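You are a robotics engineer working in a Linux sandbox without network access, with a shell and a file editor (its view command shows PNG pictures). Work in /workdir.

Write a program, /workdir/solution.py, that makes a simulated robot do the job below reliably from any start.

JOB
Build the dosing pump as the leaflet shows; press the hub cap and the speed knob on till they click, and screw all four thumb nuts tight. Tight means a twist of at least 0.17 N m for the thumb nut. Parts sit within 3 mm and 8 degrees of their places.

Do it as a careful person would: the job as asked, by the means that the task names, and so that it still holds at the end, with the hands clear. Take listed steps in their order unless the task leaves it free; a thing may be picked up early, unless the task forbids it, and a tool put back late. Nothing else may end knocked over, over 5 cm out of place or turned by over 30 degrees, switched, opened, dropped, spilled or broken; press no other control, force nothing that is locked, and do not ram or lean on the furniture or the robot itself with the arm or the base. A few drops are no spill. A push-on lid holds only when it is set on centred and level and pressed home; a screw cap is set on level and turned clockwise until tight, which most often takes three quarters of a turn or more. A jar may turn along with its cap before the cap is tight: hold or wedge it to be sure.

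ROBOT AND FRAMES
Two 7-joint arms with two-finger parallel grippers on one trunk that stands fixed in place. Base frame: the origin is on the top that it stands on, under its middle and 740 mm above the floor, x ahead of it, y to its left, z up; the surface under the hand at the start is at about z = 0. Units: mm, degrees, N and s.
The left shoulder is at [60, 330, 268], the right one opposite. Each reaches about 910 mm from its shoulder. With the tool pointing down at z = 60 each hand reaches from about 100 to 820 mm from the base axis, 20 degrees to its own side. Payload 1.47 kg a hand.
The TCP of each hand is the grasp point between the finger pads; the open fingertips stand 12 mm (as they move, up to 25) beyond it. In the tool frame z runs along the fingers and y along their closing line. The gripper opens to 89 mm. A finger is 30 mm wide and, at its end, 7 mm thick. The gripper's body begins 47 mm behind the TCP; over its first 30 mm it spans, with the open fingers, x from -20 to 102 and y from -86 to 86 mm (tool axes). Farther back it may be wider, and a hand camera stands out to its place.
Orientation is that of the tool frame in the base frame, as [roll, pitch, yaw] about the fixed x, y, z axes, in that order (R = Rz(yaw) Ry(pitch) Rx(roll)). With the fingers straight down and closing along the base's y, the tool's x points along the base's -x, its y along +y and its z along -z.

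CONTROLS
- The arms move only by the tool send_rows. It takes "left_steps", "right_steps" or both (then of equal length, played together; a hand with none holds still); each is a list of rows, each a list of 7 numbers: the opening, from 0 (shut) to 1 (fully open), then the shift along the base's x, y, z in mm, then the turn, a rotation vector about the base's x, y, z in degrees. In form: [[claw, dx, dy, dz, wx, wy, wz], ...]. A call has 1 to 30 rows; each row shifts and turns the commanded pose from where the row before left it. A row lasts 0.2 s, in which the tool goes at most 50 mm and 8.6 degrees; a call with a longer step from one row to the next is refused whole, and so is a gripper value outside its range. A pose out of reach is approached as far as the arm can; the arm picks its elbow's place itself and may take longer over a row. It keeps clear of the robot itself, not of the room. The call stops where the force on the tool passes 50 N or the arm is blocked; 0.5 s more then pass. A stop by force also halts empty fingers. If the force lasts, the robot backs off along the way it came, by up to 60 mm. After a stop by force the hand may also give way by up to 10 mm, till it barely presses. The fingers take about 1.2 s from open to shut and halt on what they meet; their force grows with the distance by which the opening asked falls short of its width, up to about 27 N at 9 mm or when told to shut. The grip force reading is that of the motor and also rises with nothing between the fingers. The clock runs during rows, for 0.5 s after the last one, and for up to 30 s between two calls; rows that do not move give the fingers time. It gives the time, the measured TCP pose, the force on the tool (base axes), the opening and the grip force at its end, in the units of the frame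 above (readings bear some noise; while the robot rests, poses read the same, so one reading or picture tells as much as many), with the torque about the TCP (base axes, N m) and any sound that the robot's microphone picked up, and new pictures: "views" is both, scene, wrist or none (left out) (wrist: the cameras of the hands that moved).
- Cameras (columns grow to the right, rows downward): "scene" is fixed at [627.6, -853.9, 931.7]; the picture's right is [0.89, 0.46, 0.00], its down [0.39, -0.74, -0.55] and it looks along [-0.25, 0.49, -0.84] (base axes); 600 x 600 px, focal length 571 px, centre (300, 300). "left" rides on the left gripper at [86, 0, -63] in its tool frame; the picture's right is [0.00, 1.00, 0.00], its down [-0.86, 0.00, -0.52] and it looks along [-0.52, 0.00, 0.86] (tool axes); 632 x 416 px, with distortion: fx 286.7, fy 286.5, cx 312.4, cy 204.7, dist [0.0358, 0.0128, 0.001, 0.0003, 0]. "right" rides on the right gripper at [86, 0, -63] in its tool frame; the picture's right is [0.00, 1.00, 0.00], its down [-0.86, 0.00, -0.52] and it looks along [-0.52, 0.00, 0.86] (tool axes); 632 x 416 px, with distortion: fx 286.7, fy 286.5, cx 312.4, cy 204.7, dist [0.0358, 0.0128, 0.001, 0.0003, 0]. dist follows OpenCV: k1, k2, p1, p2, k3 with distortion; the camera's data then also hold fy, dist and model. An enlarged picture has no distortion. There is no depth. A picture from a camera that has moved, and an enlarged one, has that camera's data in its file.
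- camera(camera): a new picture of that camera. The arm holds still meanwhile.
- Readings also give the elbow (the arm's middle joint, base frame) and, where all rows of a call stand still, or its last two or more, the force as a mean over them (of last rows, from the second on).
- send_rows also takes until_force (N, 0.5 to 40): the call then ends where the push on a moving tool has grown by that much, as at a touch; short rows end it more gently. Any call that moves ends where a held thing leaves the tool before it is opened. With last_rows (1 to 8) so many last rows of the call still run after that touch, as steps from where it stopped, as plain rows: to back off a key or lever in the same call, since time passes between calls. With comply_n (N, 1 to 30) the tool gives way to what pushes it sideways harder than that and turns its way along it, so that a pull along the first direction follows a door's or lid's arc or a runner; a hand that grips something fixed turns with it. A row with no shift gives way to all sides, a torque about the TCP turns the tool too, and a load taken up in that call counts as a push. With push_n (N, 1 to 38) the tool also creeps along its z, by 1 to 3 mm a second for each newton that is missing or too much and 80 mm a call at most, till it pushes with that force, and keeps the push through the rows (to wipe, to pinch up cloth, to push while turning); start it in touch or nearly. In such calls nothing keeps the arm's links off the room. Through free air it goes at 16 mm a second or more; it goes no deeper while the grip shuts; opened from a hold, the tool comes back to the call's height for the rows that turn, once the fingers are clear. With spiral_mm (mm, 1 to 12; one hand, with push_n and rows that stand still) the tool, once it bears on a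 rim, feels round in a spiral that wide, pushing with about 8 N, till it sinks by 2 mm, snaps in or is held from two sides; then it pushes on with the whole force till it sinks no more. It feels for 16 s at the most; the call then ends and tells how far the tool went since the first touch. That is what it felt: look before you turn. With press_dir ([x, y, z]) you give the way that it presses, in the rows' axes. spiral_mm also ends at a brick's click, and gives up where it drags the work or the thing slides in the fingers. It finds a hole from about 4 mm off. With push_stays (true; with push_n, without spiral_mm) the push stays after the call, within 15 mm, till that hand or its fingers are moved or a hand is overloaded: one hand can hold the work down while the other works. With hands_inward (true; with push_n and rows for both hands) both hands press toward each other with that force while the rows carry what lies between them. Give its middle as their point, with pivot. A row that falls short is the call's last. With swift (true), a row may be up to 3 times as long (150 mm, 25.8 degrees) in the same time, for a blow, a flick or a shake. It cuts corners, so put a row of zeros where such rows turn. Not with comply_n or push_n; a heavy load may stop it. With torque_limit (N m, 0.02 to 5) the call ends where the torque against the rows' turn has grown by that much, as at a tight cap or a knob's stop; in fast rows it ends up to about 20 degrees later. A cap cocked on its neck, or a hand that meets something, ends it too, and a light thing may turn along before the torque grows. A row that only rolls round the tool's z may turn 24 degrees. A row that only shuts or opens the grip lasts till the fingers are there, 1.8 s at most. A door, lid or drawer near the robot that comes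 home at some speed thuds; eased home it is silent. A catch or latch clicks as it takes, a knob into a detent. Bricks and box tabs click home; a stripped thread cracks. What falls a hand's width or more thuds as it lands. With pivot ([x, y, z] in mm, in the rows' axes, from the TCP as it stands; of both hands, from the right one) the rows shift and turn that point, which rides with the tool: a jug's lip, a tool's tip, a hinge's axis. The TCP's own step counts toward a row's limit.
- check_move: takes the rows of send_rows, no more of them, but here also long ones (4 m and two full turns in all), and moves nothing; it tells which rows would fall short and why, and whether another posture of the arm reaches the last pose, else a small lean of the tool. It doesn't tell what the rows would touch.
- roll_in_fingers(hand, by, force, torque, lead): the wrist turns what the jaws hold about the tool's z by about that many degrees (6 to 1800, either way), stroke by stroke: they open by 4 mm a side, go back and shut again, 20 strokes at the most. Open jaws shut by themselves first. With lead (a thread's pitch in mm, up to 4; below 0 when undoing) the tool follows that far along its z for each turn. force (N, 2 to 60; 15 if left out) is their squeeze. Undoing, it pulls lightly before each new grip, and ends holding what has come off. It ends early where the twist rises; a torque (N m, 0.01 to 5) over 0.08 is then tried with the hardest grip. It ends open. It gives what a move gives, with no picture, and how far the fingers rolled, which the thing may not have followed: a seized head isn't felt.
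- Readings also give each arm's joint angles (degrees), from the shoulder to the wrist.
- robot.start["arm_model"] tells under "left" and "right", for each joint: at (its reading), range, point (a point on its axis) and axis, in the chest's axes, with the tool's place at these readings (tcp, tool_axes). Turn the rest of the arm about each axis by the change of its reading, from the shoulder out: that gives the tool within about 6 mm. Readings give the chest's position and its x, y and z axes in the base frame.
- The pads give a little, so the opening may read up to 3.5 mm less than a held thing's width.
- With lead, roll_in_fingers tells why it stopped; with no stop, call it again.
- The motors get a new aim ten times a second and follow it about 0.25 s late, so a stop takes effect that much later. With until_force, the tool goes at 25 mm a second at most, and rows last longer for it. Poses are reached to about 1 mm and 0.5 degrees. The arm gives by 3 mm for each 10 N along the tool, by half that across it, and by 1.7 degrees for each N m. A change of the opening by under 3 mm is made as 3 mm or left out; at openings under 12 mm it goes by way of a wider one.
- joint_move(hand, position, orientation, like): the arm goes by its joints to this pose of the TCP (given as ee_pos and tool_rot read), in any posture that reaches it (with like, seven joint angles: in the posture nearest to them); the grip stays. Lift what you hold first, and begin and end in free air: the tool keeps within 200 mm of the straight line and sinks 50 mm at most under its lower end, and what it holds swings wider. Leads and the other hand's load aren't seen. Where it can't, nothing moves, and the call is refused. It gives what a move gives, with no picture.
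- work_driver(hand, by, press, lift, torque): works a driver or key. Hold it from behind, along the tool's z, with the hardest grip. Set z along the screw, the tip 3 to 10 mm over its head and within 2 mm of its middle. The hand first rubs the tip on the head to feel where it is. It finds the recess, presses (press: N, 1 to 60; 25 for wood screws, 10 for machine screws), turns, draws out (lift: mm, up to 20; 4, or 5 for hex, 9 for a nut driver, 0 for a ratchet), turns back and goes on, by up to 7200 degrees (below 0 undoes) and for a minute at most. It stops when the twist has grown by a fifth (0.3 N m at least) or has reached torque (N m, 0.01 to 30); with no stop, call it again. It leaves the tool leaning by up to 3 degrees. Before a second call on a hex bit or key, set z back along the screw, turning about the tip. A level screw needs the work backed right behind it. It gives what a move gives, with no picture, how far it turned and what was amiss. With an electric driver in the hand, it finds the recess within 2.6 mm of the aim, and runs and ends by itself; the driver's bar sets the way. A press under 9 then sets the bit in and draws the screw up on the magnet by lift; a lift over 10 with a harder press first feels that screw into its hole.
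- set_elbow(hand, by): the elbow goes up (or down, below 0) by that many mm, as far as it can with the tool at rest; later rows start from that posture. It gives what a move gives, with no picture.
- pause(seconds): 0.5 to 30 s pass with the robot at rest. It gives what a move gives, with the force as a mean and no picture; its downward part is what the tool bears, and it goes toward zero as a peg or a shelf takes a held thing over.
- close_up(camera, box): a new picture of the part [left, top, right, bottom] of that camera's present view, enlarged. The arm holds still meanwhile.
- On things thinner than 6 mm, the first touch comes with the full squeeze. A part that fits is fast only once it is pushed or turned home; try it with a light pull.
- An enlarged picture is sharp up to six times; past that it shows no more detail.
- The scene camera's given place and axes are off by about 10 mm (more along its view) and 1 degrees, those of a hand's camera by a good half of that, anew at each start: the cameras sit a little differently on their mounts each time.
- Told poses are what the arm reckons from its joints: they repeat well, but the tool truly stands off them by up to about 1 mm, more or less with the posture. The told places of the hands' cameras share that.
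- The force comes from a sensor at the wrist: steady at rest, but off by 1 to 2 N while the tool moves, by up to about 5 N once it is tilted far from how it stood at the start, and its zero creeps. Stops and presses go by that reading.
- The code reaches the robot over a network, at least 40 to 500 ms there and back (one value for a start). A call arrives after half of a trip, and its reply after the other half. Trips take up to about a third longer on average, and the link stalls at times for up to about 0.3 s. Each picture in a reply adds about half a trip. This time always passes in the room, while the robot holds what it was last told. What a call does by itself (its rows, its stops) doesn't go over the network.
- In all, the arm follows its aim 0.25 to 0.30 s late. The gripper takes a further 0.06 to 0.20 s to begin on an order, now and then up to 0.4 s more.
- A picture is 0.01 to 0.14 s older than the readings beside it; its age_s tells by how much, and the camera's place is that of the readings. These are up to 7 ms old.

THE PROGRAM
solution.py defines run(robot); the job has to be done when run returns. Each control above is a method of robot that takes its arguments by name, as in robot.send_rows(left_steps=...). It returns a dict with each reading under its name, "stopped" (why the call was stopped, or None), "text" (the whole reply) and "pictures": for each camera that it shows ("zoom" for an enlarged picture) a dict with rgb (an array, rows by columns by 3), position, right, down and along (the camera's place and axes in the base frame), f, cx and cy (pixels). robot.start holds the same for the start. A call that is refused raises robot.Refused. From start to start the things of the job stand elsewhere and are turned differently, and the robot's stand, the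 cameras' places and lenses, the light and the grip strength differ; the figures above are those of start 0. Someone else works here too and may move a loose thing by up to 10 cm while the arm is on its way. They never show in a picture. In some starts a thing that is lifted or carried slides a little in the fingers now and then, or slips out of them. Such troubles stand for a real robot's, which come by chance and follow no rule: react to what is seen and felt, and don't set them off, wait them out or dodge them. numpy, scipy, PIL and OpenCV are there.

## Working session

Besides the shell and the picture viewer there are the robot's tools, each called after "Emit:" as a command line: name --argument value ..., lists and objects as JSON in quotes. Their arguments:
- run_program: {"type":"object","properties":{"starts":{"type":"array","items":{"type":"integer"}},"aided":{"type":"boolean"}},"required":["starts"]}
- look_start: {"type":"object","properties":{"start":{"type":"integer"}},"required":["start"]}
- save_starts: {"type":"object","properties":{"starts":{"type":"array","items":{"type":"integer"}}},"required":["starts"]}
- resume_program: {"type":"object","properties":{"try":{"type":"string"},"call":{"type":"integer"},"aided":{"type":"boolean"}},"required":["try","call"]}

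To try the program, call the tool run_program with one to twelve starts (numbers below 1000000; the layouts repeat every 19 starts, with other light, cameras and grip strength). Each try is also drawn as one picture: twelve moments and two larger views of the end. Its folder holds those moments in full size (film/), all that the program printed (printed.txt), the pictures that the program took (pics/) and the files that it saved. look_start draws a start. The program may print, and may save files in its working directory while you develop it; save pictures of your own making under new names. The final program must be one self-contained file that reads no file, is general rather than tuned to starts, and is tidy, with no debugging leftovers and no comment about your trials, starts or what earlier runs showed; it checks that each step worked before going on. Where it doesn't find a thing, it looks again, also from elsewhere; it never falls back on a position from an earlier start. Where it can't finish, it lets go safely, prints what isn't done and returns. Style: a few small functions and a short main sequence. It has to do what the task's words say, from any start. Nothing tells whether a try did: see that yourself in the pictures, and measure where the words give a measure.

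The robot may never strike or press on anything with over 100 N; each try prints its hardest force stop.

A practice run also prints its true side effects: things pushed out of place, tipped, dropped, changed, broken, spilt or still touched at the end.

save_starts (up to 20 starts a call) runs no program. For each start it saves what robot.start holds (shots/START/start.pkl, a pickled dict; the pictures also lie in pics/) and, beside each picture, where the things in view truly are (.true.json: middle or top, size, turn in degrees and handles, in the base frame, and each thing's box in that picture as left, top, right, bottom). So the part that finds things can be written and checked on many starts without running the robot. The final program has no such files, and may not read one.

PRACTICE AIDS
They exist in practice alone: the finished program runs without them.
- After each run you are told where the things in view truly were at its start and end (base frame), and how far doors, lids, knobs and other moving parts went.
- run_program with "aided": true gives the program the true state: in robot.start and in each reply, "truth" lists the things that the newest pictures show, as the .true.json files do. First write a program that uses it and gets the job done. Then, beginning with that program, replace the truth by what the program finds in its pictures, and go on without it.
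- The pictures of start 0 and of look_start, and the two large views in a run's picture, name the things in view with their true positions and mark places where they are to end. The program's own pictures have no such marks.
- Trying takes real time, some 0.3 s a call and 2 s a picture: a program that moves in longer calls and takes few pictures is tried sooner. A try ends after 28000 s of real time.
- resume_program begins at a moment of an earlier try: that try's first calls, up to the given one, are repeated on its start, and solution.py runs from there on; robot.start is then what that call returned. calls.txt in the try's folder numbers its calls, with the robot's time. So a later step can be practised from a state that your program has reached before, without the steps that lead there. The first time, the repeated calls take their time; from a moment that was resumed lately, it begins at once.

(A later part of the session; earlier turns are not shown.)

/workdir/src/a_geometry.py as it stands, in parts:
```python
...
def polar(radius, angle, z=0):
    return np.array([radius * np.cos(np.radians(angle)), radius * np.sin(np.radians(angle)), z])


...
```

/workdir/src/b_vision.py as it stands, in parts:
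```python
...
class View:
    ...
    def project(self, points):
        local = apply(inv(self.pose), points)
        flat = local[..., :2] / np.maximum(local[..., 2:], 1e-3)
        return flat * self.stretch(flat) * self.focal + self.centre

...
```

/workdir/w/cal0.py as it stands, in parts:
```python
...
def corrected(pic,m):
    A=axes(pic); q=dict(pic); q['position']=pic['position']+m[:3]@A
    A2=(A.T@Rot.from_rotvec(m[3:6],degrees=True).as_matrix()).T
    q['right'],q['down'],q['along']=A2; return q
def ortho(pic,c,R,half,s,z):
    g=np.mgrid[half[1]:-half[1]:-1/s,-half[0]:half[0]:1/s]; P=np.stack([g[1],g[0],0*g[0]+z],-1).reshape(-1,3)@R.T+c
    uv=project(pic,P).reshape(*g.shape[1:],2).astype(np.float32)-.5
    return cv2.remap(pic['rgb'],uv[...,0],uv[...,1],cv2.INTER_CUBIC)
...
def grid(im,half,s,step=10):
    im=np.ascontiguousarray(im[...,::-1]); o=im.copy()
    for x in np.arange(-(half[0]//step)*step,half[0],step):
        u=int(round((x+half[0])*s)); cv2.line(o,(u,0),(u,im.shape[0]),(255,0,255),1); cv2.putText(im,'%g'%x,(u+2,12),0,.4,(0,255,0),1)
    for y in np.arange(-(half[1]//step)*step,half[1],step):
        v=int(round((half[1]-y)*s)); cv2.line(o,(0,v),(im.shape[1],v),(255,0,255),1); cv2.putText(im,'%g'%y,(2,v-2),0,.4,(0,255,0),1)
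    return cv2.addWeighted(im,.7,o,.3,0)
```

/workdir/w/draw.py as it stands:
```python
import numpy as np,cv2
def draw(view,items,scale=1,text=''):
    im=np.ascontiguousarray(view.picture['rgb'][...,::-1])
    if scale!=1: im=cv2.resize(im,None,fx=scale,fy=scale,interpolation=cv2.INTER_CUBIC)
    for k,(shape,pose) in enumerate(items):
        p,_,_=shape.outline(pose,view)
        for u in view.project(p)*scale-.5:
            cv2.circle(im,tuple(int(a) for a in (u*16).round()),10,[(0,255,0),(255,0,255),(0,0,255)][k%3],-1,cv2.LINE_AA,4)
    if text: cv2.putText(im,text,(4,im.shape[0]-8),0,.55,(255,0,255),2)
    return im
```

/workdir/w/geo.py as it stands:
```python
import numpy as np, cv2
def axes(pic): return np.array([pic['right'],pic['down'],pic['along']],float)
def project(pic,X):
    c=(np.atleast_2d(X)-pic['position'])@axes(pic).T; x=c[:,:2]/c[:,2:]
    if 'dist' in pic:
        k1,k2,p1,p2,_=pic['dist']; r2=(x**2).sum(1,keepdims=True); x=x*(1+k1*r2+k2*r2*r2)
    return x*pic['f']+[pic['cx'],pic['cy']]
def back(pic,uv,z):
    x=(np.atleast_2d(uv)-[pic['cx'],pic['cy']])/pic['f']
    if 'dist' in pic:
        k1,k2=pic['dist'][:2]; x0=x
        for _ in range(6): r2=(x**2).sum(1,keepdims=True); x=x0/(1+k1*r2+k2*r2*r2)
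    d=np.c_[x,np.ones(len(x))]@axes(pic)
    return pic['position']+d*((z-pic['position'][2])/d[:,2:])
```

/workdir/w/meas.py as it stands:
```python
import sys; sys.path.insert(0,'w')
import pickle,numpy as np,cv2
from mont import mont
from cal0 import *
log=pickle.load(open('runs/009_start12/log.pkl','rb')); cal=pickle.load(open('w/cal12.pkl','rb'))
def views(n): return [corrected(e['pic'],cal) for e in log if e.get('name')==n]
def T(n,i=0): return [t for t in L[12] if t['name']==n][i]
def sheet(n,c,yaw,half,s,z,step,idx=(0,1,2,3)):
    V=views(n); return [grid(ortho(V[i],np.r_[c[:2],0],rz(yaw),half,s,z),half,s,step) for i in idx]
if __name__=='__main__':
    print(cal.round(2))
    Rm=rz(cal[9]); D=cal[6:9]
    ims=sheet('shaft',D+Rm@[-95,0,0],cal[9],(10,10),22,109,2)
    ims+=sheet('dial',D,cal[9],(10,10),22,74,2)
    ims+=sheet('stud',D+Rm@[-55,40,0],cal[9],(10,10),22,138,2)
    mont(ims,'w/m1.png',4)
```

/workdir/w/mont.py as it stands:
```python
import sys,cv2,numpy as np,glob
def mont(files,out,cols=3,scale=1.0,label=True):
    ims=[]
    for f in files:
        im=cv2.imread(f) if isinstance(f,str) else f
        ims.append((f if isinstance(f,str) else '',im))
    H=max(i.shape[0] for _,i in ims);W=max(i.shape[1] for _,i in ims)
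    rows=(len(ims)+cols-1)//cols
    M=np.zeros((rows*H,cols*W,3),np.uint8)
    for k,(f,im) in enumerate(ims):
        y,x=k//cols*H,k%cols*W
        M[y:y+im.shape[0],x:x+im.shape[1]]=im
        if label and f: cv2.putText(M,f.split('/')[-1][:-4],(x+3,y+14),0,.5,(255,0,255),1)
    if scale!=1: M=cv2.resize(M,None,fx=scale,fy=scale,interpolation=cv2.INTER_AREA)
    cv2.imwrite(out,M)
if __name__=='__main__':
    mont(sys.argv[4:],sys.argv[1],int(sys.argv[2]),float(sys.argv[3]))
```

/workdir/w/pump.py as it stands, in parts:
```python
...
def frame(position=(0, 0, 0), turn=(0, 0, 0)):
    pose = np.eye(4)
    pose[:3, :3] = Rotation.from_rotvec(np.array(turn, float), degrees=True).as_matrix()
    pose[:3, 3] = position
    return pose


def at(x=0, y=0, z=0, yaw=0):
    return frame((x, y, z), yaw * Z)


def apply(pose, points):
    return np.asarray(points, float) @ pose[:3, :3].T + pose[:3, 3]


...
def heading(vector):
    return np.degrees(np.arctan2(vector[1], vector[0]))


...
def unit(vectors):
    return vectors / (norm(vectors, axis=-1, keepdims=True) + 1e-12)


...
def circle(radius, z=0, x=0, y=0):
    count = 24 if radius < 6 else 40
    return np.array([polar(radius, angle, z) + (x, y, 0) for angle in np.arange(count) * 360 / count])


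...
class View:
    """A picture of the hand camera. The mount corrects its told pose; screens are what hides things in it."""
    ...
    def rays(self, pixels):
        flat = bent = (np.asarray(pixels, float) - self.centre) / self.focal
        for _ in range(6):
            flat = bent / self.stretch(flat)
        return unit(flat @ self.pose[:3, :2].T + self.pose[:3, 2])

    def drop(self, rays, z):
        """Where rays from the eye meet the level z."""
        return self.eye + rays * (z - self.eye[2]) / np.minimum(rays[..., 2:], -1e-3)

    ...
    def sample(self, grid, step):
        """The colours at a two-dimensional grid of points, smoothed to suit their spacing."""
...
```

View /workdir/w/m1.png

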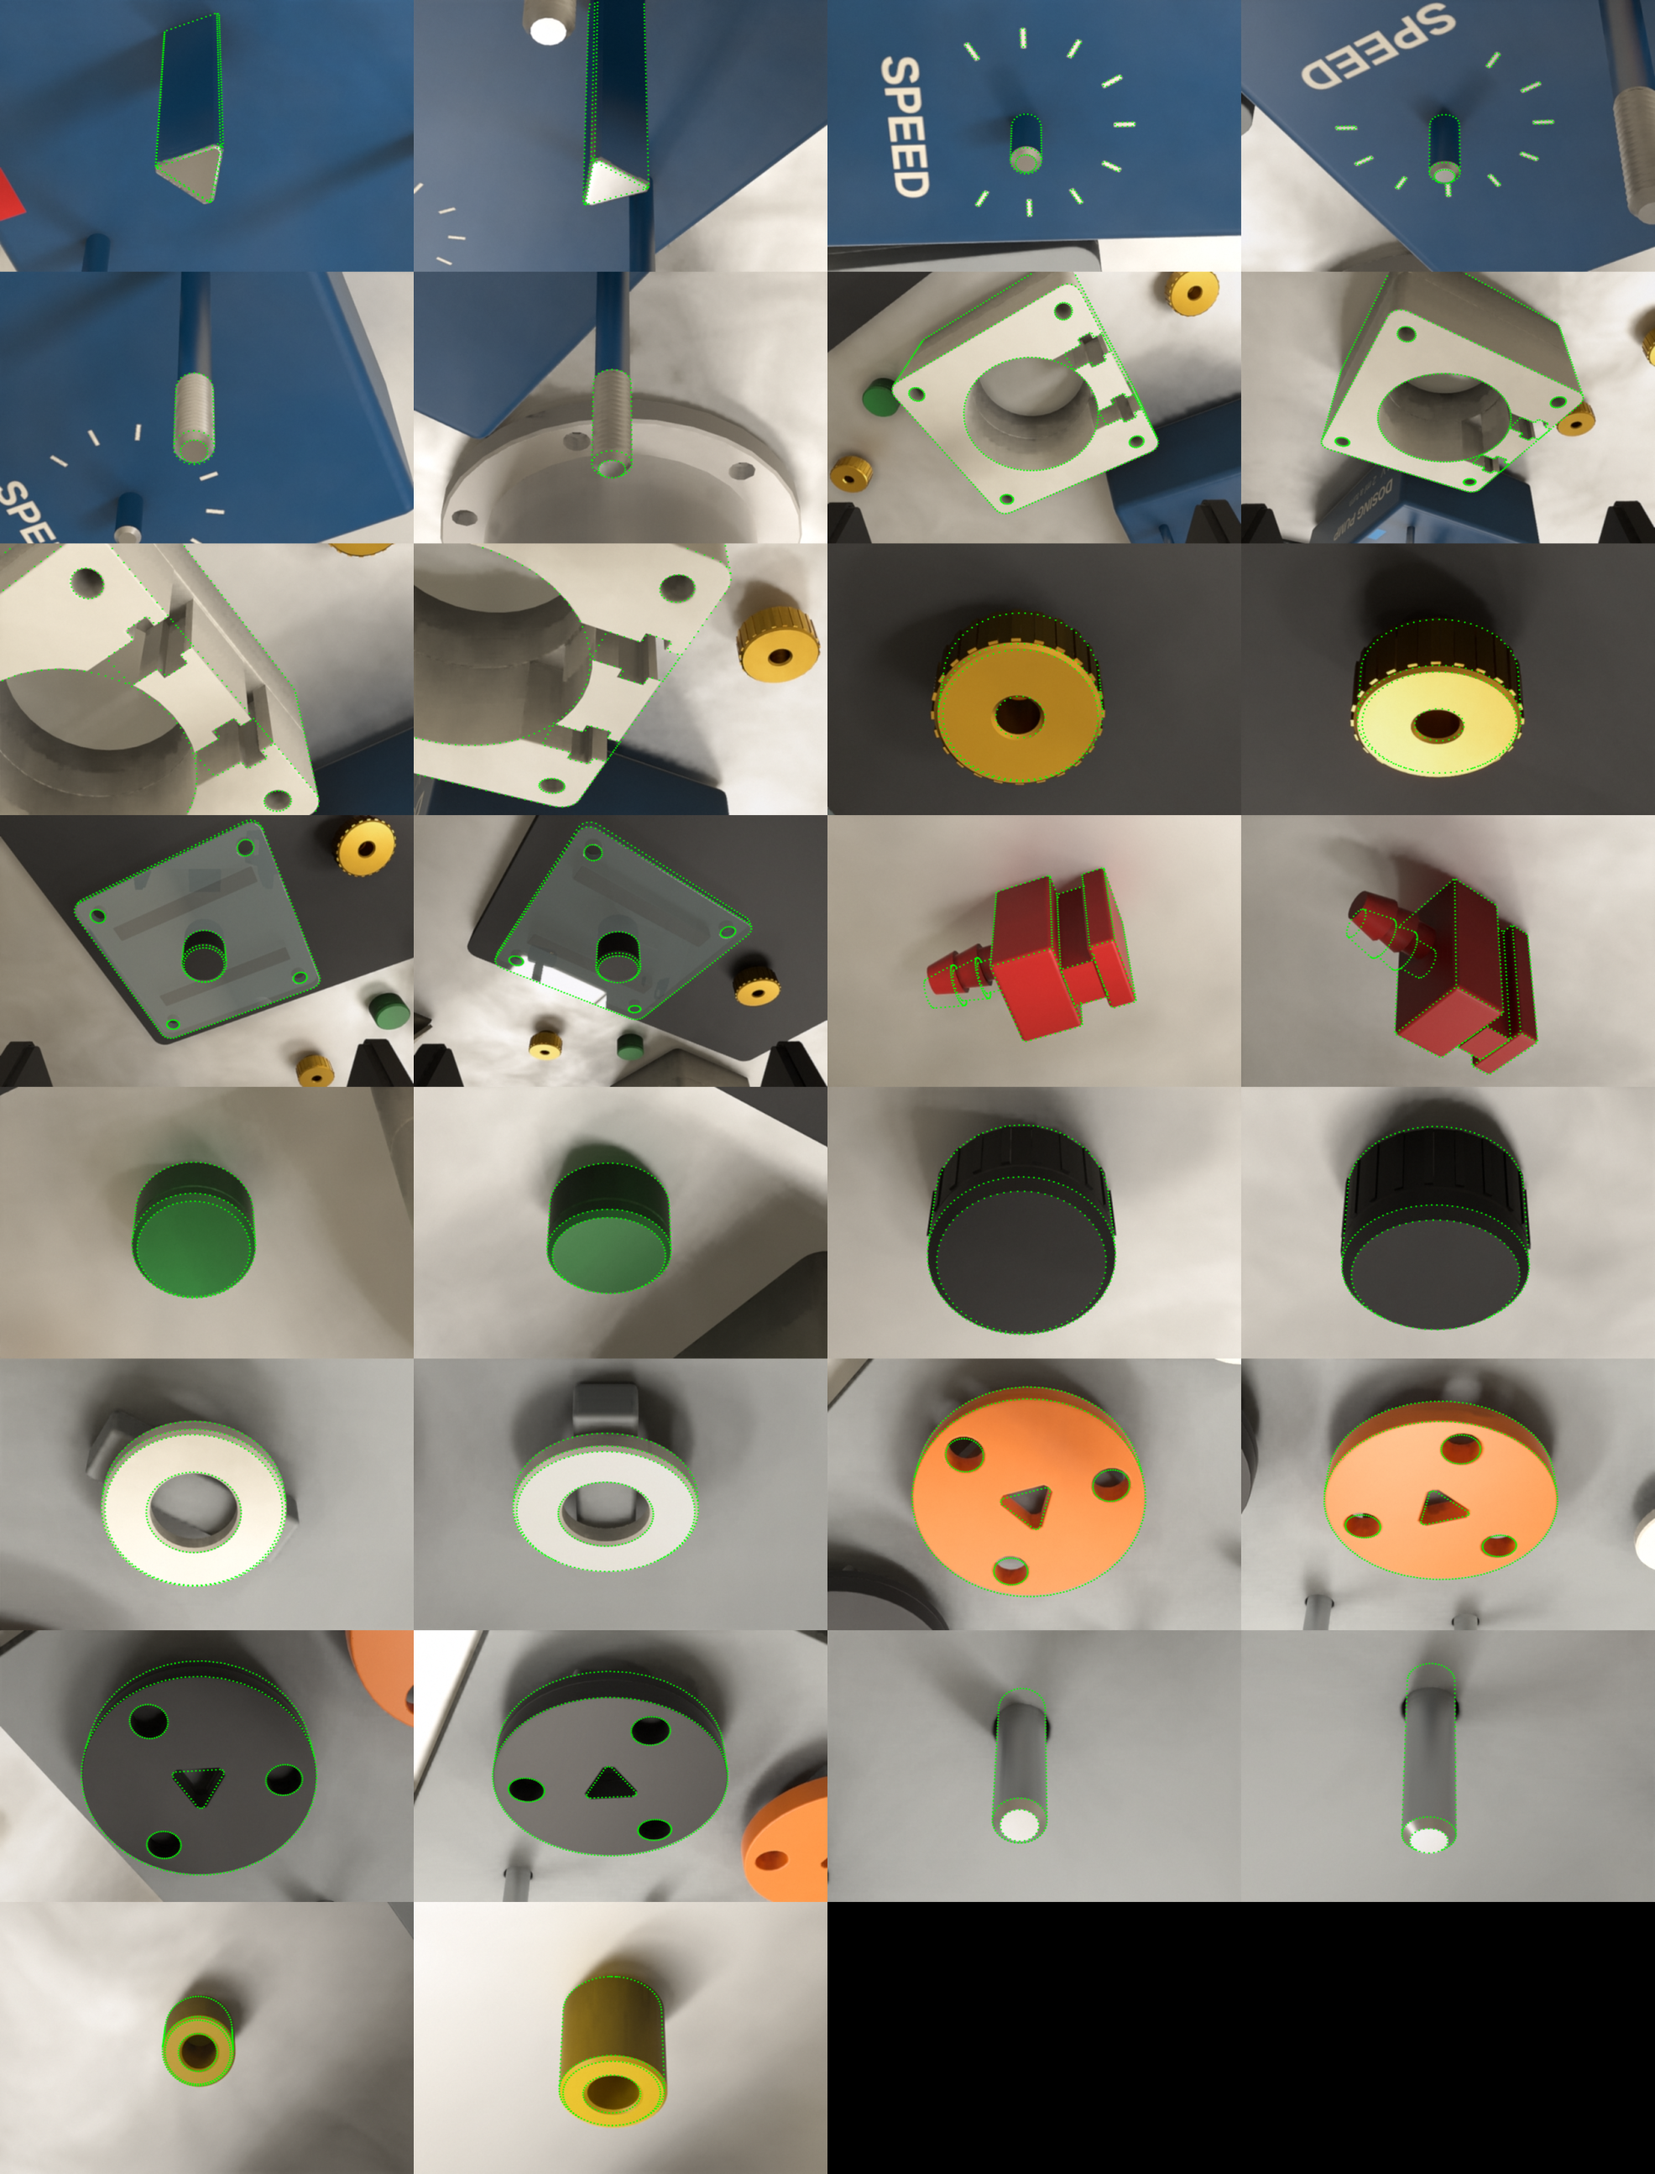

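```bash
cd /workdir; python3 - <<'E'
import sys; sys.path.insert(0,'/workdir/w')
from meas import *
Rm=rz(cal[9]); D=cal[6:9]; S=D+Rm@[-94,0,0]
log7=pickle.load(open('runs/007_start12/log.pkl','rb'))[:32]
best=sorted(range(32),key=lambda k:-int((abs(project(corrected(log7[k]['pic'],cal),np.array([S+Rm@[x,y,0] for x in(-30,30) for y in(-62,-50)]))-[316,208])<[316,208]).all())*log7[k]['pic']['f'])[:2]
ims=[grid(ortho(corrected(log7[k]['pic'],cal),np.r_[(S+Rm@[0,-52,0])[:2],0],Rm,(36,16),10,62.7),(36,16),10,4) for k in best]
k=[k for k in range(32) if 'dist' in log7[k]['pic']][:2]
ims+=[grid(ortho(corrected(log7[i]['pic'],cal),np.r_[(S+Rm@[30,0,0])[:2],0],Rm,(120,70),3,62.7),(120,70),3,20) for i in k]
mont(ims,'w/m1.png',2)
E
```

```text
(no output)
```

View /workdir/w/m1.png

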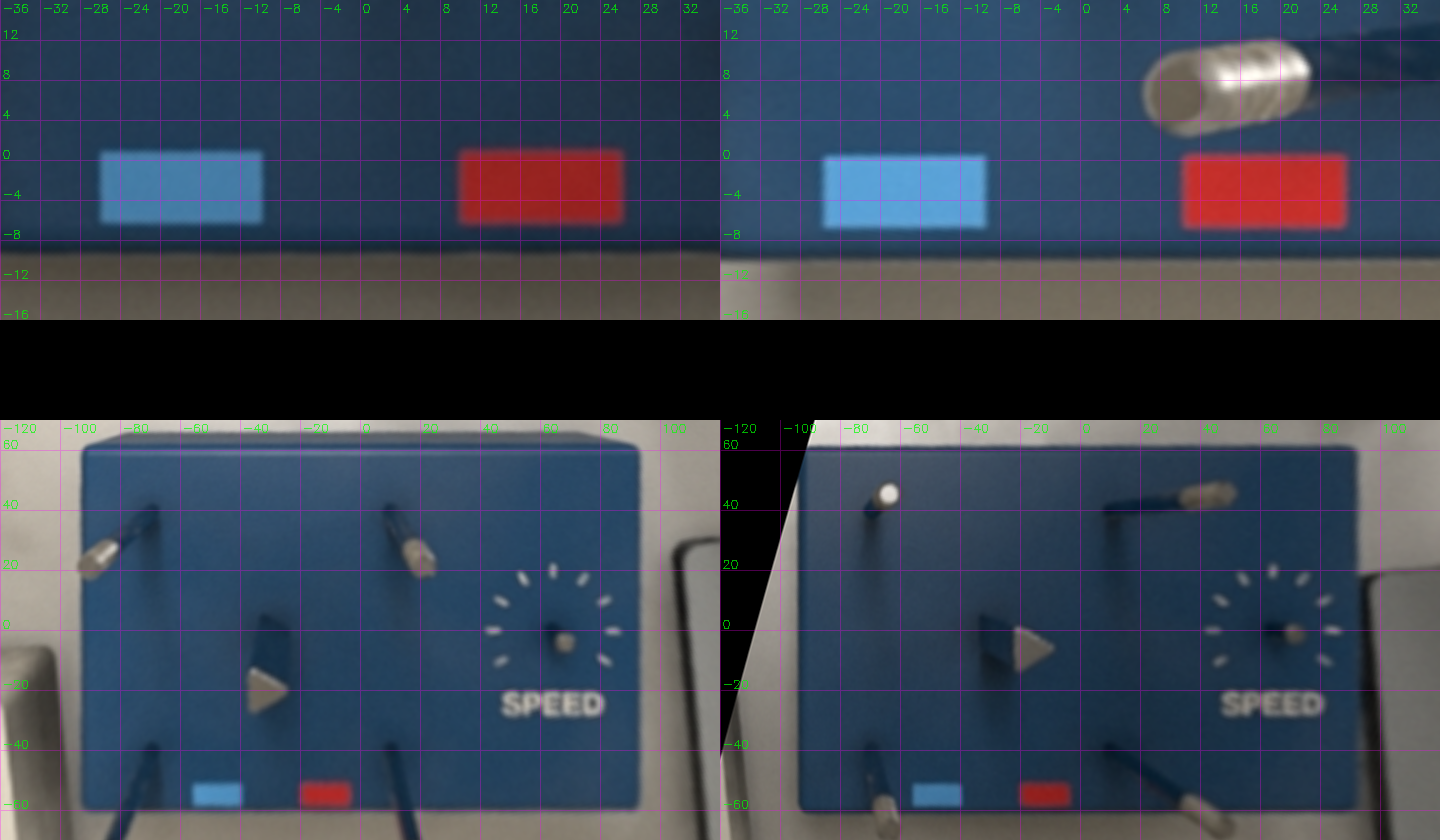

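```bash
cd /workdir; ls runs | head -60 | tr '\n' ' '; python3 - <<'E'
import sys; sys.path.insert(0,'/workdir/w')
import pickle,glob,numpy as np
from mont import mont
ims=[]
for s in (8,12):
    f=sorted(glob.glob(f'runs/00[56]_start{s}/log.pkl'))[-1]
    log=pickle.load(open(f,'rb')); print(f,len(log))
    ims+=[np.ascontiguousarray(e['pic']['rgb'][...,::-1]) for e in log][:7 if s==8 else 5]
mont(ims,'w/m1.png',3,1)
E
```

```text
002_start1 003_start0 004_start11 004_start4 005_start0 005_start1 005_start10 005_start12 005_start13 005_start2 005_start3 005_start5 005_start6 005_start7 005_start8 005_start9 006_start14 006_start15 006_start16 006_start17 006_start18 007_start11 007_start12 007_start18 008_start14 009_start12 runs/005_start8/log.pkl 7
runs/005_start12/log.pkl 7
```

View /workdir/w/m1.png

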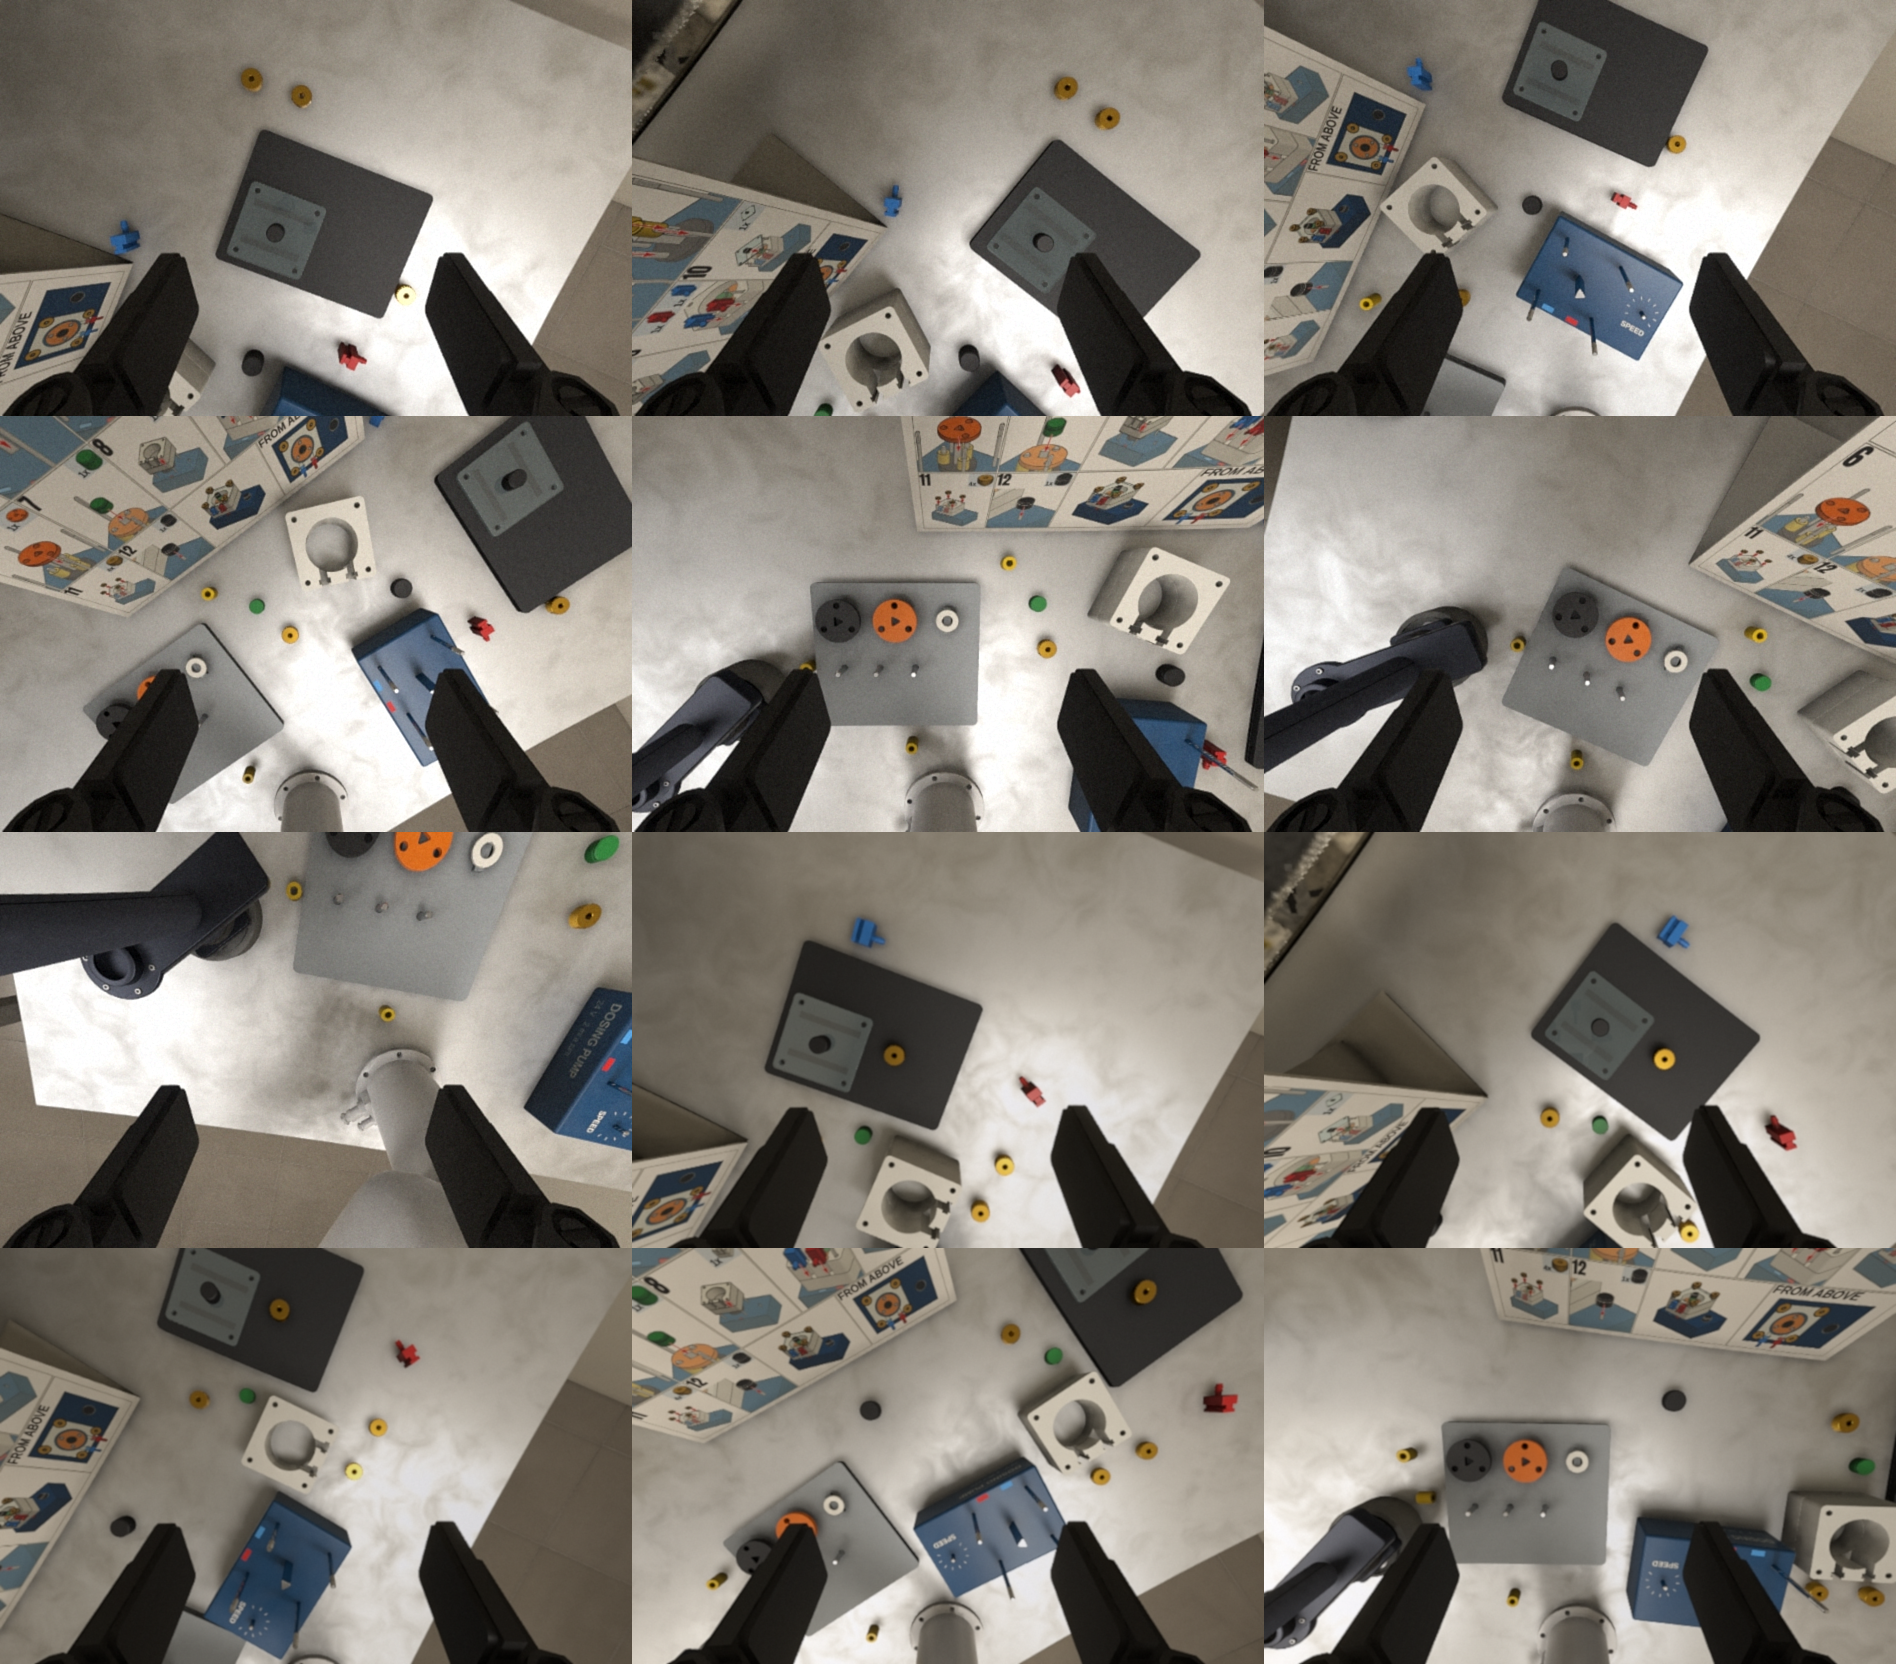

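```bash
cd /workdir; python3 - <<'E'
import sys; sys.path.insert(0,'/workdir/w')
import pickle,glob,numpy as np,cv2
from mont import mont
from pump import *
ims=[]
d=pickle.load(open('shots/12/start.pkl','rb'))
v=View(d['pictures']['scene'],np.eye(4)); im=np.ascontiguousarray(v.picture['rgb'][...,::-1]); im=cv2.resize(im,None,fx=2.5,fy=2.5,interpolation=cv2.INTER_CUBIC)
for z in range(0,701,100):
    u=v.project(np.array([0,0,z]))*2.5; cv2.circle(im,tuple(int(a) for a in u),3,(0,255,0),-1)
ims.append(im[:831,:800])
for s in (8,12):
  log=pickle.load(open(f'runs/005_start{s}/log.pkl','rb'))
  for k in (5,6):
    if (s,k) in((8,5),(12,6)): continue
    v=View(log[k]['pic'],np.eye(4)); im=np.ascontiguousarray(v.picture['rgb'][...,::-1]); im=(255*(im/255)**.6).astype(np.uint8)
    for z in range(0,301,50):
        for u in v.project(circle(50,z)): cv2.circle(im,tuple(int(a) for a in u),1,(0,255,0),-1)
    ims.append(im)
out=np.hstack([ims[0],np.vstack(ims[1:])[:831]]); cv2.imwrite('w/m1.png',out)
print(d.keys())
E
```

```text
dict_keys(['stopped', 'text', 'time', 'left_ee_pos', 'left_tool_rot', 'left_ft_force', 'left_wrist_torque', 'left_width', 'left_grasp_force', 'left_joint angles', 'left_elbow', 'right_ee_pos', 'right_tool_rot', 'right_ft_force', 'right_wrist_torque', 'right_width', 'right_grasp_force', 'right_joint angles', 'right_elbow', 'chest position', 'chest axes', 'pictures', 'arm_model'])
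```

View /workdir/w/m1.png

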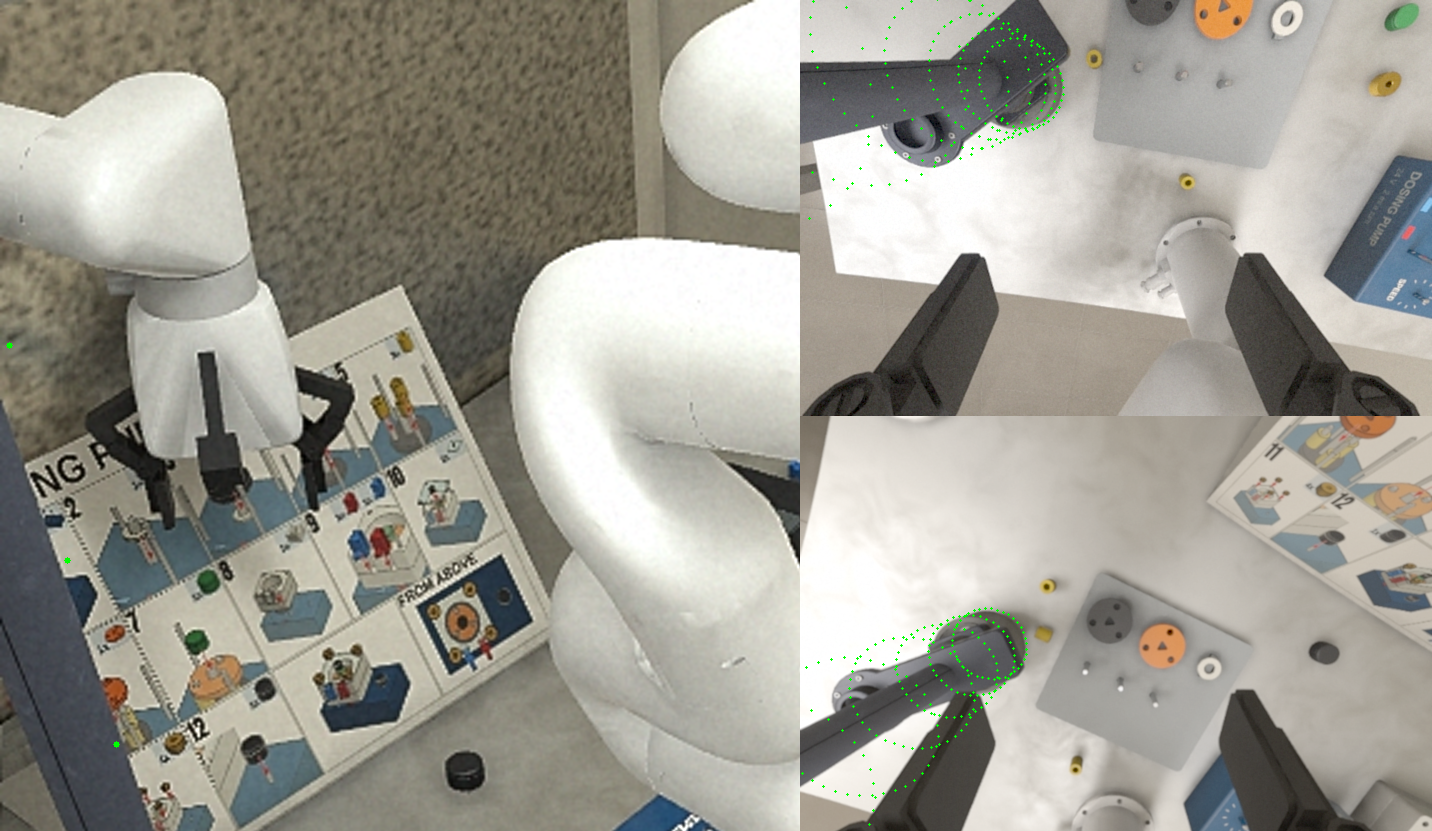

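```bash
cd /workdir; python3 - <<'E'
import sys; sys.path.insert(0,'/workdir/w')
import pickle,glob,numpy as np,cv2
from mont import mont
from pump import *
cal=pickle.load(open('w/cal12.pkl','rb')); mount=frame(cal[:3],cal[3:6])
log=pickle.load(open(f'runs/005_start12/log.pkl','rb'))
ims=[]
for k in (4,5,6):
    v=View(log[k]['pic'],mount); im=np.ascontiguousarray(v.picture['rgb'][...,::-1]); im=(255*(im/255)**.5).astype(np.uint8)
    y0=(150,116,0)[k-4]
    im=cv2.resize(im[y0:y0+260,:300],None,fx=2,fy=2,interpolation=cv2.INTER_CUBIC); ims.append(im); print(v.eye,y0)
mont(ims,'w/m1.png',3)
E
```

```text
[332.06468308 -62.81924335 402.02264576] 150
[200.08947515  46.9385095  380.4016755 ] 116
[ 87.04895735 -71.26404504 381.38519453] 0
```

View /workdir/w/m1.png

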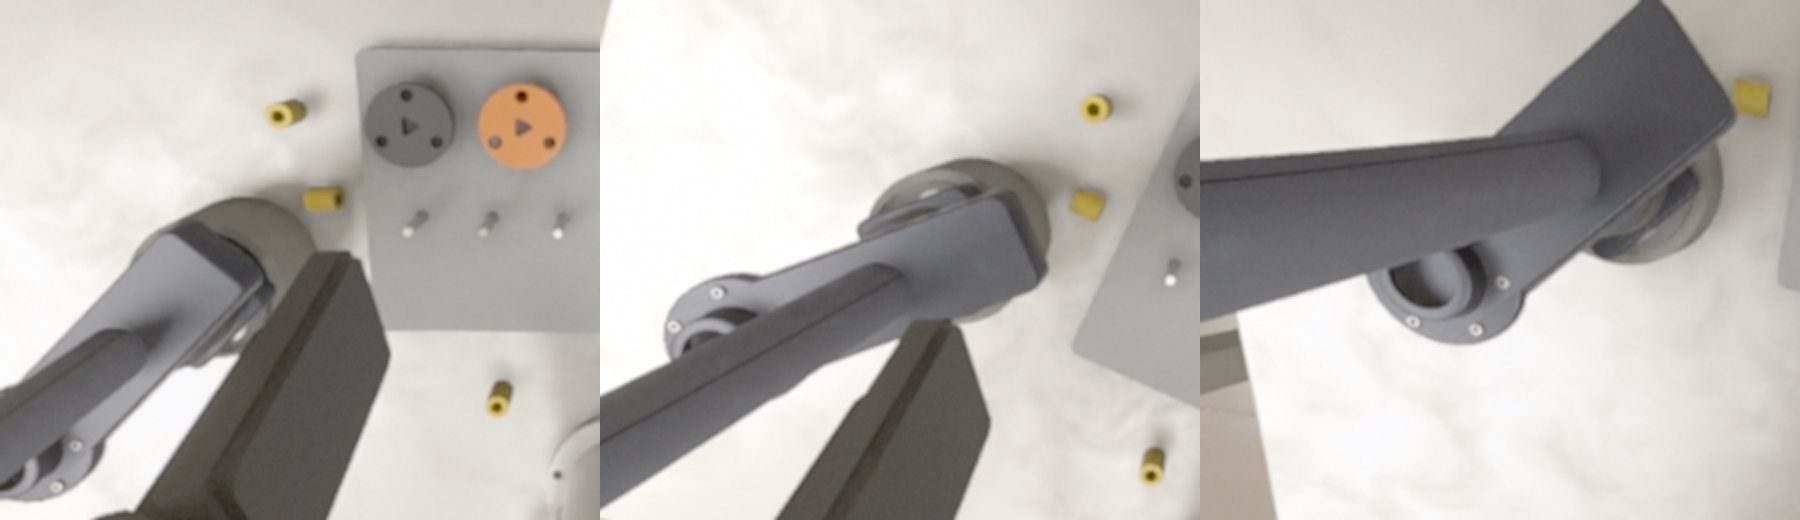

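```bash
cd /workdir; python3 - <<'E'
import sys; sys.path.insert(0,'/workdir/w')
import pickle,numpy as np
from pump import *
cal=pickle.load(open('w/cal12.pkl','rb')); mount=frame(cal[:3],cal[3:6])
log=pickle.load(open(f'runs/005_start12/log.pkl','rb'))
V=[View(log[k]['pic'],mount) for k in (4,5,6)]; y0=(150,116,0)
def tri(*px):
    A=np.zeros((3,3));b=np.zeros(3)
    for k,p in enumerate(px):
        if p is None: continue
        d=V[k].rays([(p[0]-600*k)/2,p[1]/2+y0[k]]); P=np.eye(3)-np.outer(d,d); A+=P;b+=P@V[k].eye
    return np.linalg.solve(A,b).round()
print('corner a',tri((172,232),(1003,194),(1650,-3)))
print('corner b',tri((244,289),(1038,282),(1732,120)))
print('screw',tri((76,445),None,(1503,283)),tri((57,487),None,(1476,329)))
print('mast foot',tri((130,335),(895,275),(1595,160)))
for k,pts in ((0,[(240,197),(315,245)]),(1,[(975,158),(1050,230),(870,200)]),(2,[(1722,180),(1640,264)])):
    for p in pts: print([V[k].drop(V[k].rays([(p[0]-600*k)/2,p[1]/2+y0[k]]),z).round() for z in (0,30)])
E
```

```text
corner a [ 71.  24. 104.]
corner b [ 69. -25. 103.]
screw [-59. -19. 109.] [-85. -27. 110.]
mast foot [  7.   1. 103.]
[array([32., 36.,  0.]), array([54., 29., 30.])]
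[array([ 40., -26.,   0.]), array([ 62., -28.,  30.])]
[array([18., 45.,  0.]), array([32., 45., 30.])]
[array([ 44., -18.,   0.]), array([ 57., -13.,  30.])]
[array([-60.,  43.,   0.]), array([-39.,  44.,  30.])]
[array([ 37., -32.,   0.]), array([ 41., -35.,  30.])]
[array([-38., -40.,   0.]), array([-28., -43.,  30.])]
```

```bash
cd /workdir; cat > w/surv.py <<'E'
import sys; sys.path.insert(0,'/workdir/w')
import pickle,glob,time
from pump import *
from mont import mont
from draw import draw
np.set_printoptions(suppress=True,precision=1,linewidth=200)
L=pickle.load(open('/workdir/w/layouts.pkl','rb'))
def load(s):
    f=sorted(glob.glob(f'/workdir/runs/00[456]_start{s}/log.pkl'))[-1]
    log=pickle.load(open(f,'rb'))[:7]
    try: c=pickle.load(open(f'/workdir/w/cal{s}.pkl','rb')); m=frame(c[:3],c[3:6])
    except: m=np.eye(4)
    return log,m
def T(s,n,i=0):
    t=[t for t in L[s] if t['name']==n][i]; return at(*t['centre'][:2],t['foot_top_z'][0],t['yaw'])
E
python3 - <<'E'
import sys; sys.path.insert(0,'/workdir/w')
from surv import *
from cal0 import grid
ims=[]
log,m=load(12); V=[View(e['pic'],m) for e in log]
def o(v,P,half,s,z,step):
    y,x=np.mgrid[half[1]:-half[1]:-1/s,-half[0]:half[0]:1/s]; G=apply(P,np.dstack([x,y,0*x])); 
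    if z is not None: G[...,2]=z
    return grid(v.sample(G,.3).astype(np.uint8),half,s,step)
ims.append(o(V[4],T(12,'keeper disc')@at(0,-40),(130,120),2.3,12.5,20))
ims.append(o(V[0],T(12,'pump cover')@at(30,-50),(130,140),2.1,12.5,20))
mont(ims,'w/m1.png',2)
sift=cv2.SIFT_create(contrastThreshold=.02)
for s in (12,14,8,5):
    log,m=load(s); V=[View(e['pic'],m) for e in log]; t=time.time()
    F=[sift.detectAndCompute(cv2.cvtColor(v.picture['rgb'],cv2.COLOR_RGB2GRAY),None) for v in V]; P=[]
    for i,j in itertools.combinations(range(7),2):
        M=[a for a,b in cv2.BFMatcher().knnMatch(F[i][1],F[j][1],k=2) if a.distance<.75*b.distance]
        if not M: continue
        ra=V[i].rays([F[i][0][a.queryIdx].pt for a in M]); rb=V[j].rays([F[j][0][a.trainIdx].pt for a in M])
        n=np.cross(ra,rb); d=V[j].eye-V[i].eye; ta=(np.cross(d,rb)*n).sum(1)/(n*n).sum(1)
        ok=(abs(unit(n)@d)<5)&(ta>100)&(ta<800)&(norm(n,axis=1)>.1)
        p=V[i].eye+ra*ta[:,None]; P+=list(p[ok&(p[:,2]>25)&(p[:,2]<280)])
    P=apply(at(yaw=45),np.array(P)); best=(0,)
    rng=np.random.default_rng(0)
    for _ in range(500):
        a,b,c=P[rng.choice(len(P),3,replace=False)]; n=unit(np.cross(b-a,c-a)); inl=abs((P-a)@n)<4
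        if inl.sum()>best[0] and abs(n[2])<.9: best=(inl.sum(),inl)
    Q=P[best[1]]; c=Q.mean(0); n=np.linalg.svd(Q-c)[2][2]; n*=np.sign(n[2])
    print(s,len(P),len(Q),'lean',np.degrees(np.arcsin(n[2])).round(1),'yaw',heading(n).round(1),'foot u',(c@n-n[0]*c[0])/n[1],'range',Q.min(0),Q.max(0),time.time()-t)
E
```

```text
12 154 154 lean 89.4 yaw -36.9 foot u -9042.176877318612 range [ -40.2 -104.1   25.2] [816.3 323.9 274.6] 0.5950930118560791
14 109 28 lean 61.6 yaw -83.4 foot u -56.536802149252594 range [274.6  22.5  40. ] [851.  226.1 183.9] 0.6486005783081055
8 123 50 lean 32.4 yaw -89.8 foot u 226.5248966461358 range [248.8 241.6  27.5] [624.8 305.1 126.1] 0.8336501121520996
5 168 168 lean 89.3 yaw -99.5 foot u -5159.230714057926 range [ 174.8 -174.    26.2] [872.1 348.4 251.8] 0.4555525779724121
```

View /workdir/w/m1.png

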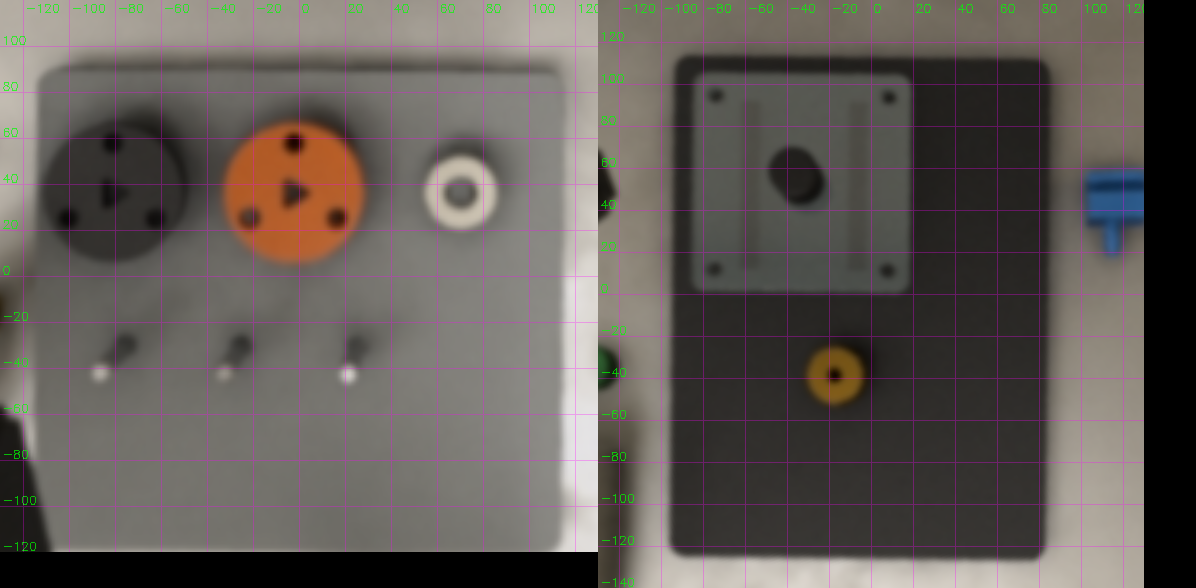

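```bash
cd /workdir; cat > w/leaf.py <<'E'
import sys; sys.path.insert(0,'/workdir/w')
from surv import *
def raised_points(views):
    sift = cv2.SIFT_create(900, contrastThreshold=.02)
    features = []
    for view in views:
        keys, looks = sift.detectAndCompute(cv2.cvtColor(view.picture['rgb'], cv2.COLOR_RGB2GRAY), None)
        features.append((view.eye, view.rays([key.pt for key in keys]), unit(looks)))
    points = []
    for (eye, rays, looks), (other_eye, other_rays, other_looks) in itertools.combinations(features, 2):
        baseline = other_eye - eye
        likeness = looks @ other_looks.T * (abs(unit(np.cross(rays, baseline)) @ other_rays.T) < .015)
        best = other_rays[likeness.argmax(1)]
        normals = np.cross(rays, best)
        depths = (np.cross(baseline, best) * normals).sum(1) / ((normals ** 2).sum(1) + 1e-9)
        points += list((eye + rays * depths[:, None])[(likeness.max(1) > .85) & (depths > 120)])
    points=np.array(points)
    return points[(points[:,2]>25)&(points[:,2]<265)]
if __name__=='__main__':
  for s in range(19):
    log,m=load(s); V=[View(e['pic'],m) for e in log]; t=time.time()
    P=raised_points(V); best=(0,)
    for ln in (28,30,32,34,36,38):
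      for yaw in range(0,360,1):
        d=P@polar(1,yaw+90,-np.tan(np.radians(ln))); h,e=np.histogram(d,np.arange(-900,900,4)); h=h[1:]+h[:-1]
        if h.max()>best[0]: best=(h.max(),ln,yaw,e[h.argmax()+1],abs(d-e[h.argmax()+1])<5)
    Q=apply(at(yaw=-best[2]),P[best[4]]); x=np.sort(Q[:,0])
    print(s,len(P),best[:4],x[[0,1,2,-3,-2,-1]],x[-3]-x[2],Q[:,2].max().round(),round(time.time()-t,1))
E
python3 w/leaf.py
```

```text
0 479 (np.int64(100), 28, 319, np.int64(248)) [188.4 188.6 190.2 586.7 587.4 588. ] 396.5306298668187 97.0 0.4
1 684 (np.int64(88), 28, 310, np.int64(72)) [ 50.6 549.3 550.5 828.5 858.  867.7] 278.00707303253034 219.0 0.5
2 780 (np.int64(125), 30, 313, np.int64(232)) [199.4 199.5 199.8 594.2 597.5 597.5] 394.42629180552956 146.0 0.5
3 761 (np.int64(94), 30, 271, np.int64(452)) [-49.5   1.4   9.9 463.7 463.7 530.6] 453.77764272066884 227.0 0.5
4 560 (np.int64(87), 30, 308, np.int64(308)) [180.3 190.6 192.2 534.1 537.9 563.9] 341.8705434594136 101.0 0.5
5 525 (np.int64(71), 28, 319, np.int64(56)) [218.1 474.1 474.2 825.6 826.6 832.1] 351.3777769507338 184.0 0.5
6 689 (np.int64(99), 32, 312, np.int64(248)) [286.8 307.2 316.4 676.2 676.2 697.8] 359.7906854206827 121.0 0.6
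7 544 (np.int64(88), 28, 324, np.int64(204)) [192.5 197.1 197.2 552.4 558.9 623.7] 355.21533511587256 118.0 0.6
8 793 (np.int64(138), 30, 314, np.int64(240)) [243.7 243.9 245.3 641.1 641.1 663.3] 395.8271728984114 140.0 0.6
9 975 (np.int64(118), 30, 295, np.int64(244)) [241.7 259.7 387.1 779.4 779.6 782.3] 392.31859614901987 232.0 0.5
10 598 (np.int64(88), 28, 315, np.int64(232)) [178.  181.1 185.2 541.6 573.7 596.3] 356.3682250031642 130.0 0.6
11 546 (np.int64(122), 30, 331, np.int64(104)) [315.8 318.9 323.1 687.4 687.5 693.8] 364.37858210233816 163.0 0.5
12 520 (np.int64(104), 38, 268, np.int64(416)) [ 21.9  36.4  36.4 549.7 554.5 561.6] 513.333278045745 211.0 0.4
13 716 (np.int64(144), 28, 315, np.int64(252)) [293.8 293.8 294.2 691.2 695.2 695.2] 396.9472698149249 122.0 0.5
14 586 (np.int64(88), 30, 315, np.int64(188)) [200.5 200.7 203.5 586.2 595.4 596.1] 382.7290676192559 169.0 0.4
15 546 (np.int64(89), 30, 321, np.int64(220)) [243.8 245.8 256.5 626.5 626.7 627.4] 370.0029140324247 111.0 0.5
16 334 (np.int64(79), 30, 328, np.int64(148)) [299.7 299.7 299.7 647.6 672.7 672.8] 347.9127039223264 141.0 0.4
17 623 (np.int64(70), 30, 329, np.int64(152)) [290.7 292.6 293.1 640.8 641.2 643.4] 347.6098432467606 130.0 0.5
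18 647 (np.int64(134), 32, 310, np.int64(272)) [217.1 225.4 229.6 609.6 609.9 625.5] 380.0098033529565 130.0 0.5
```

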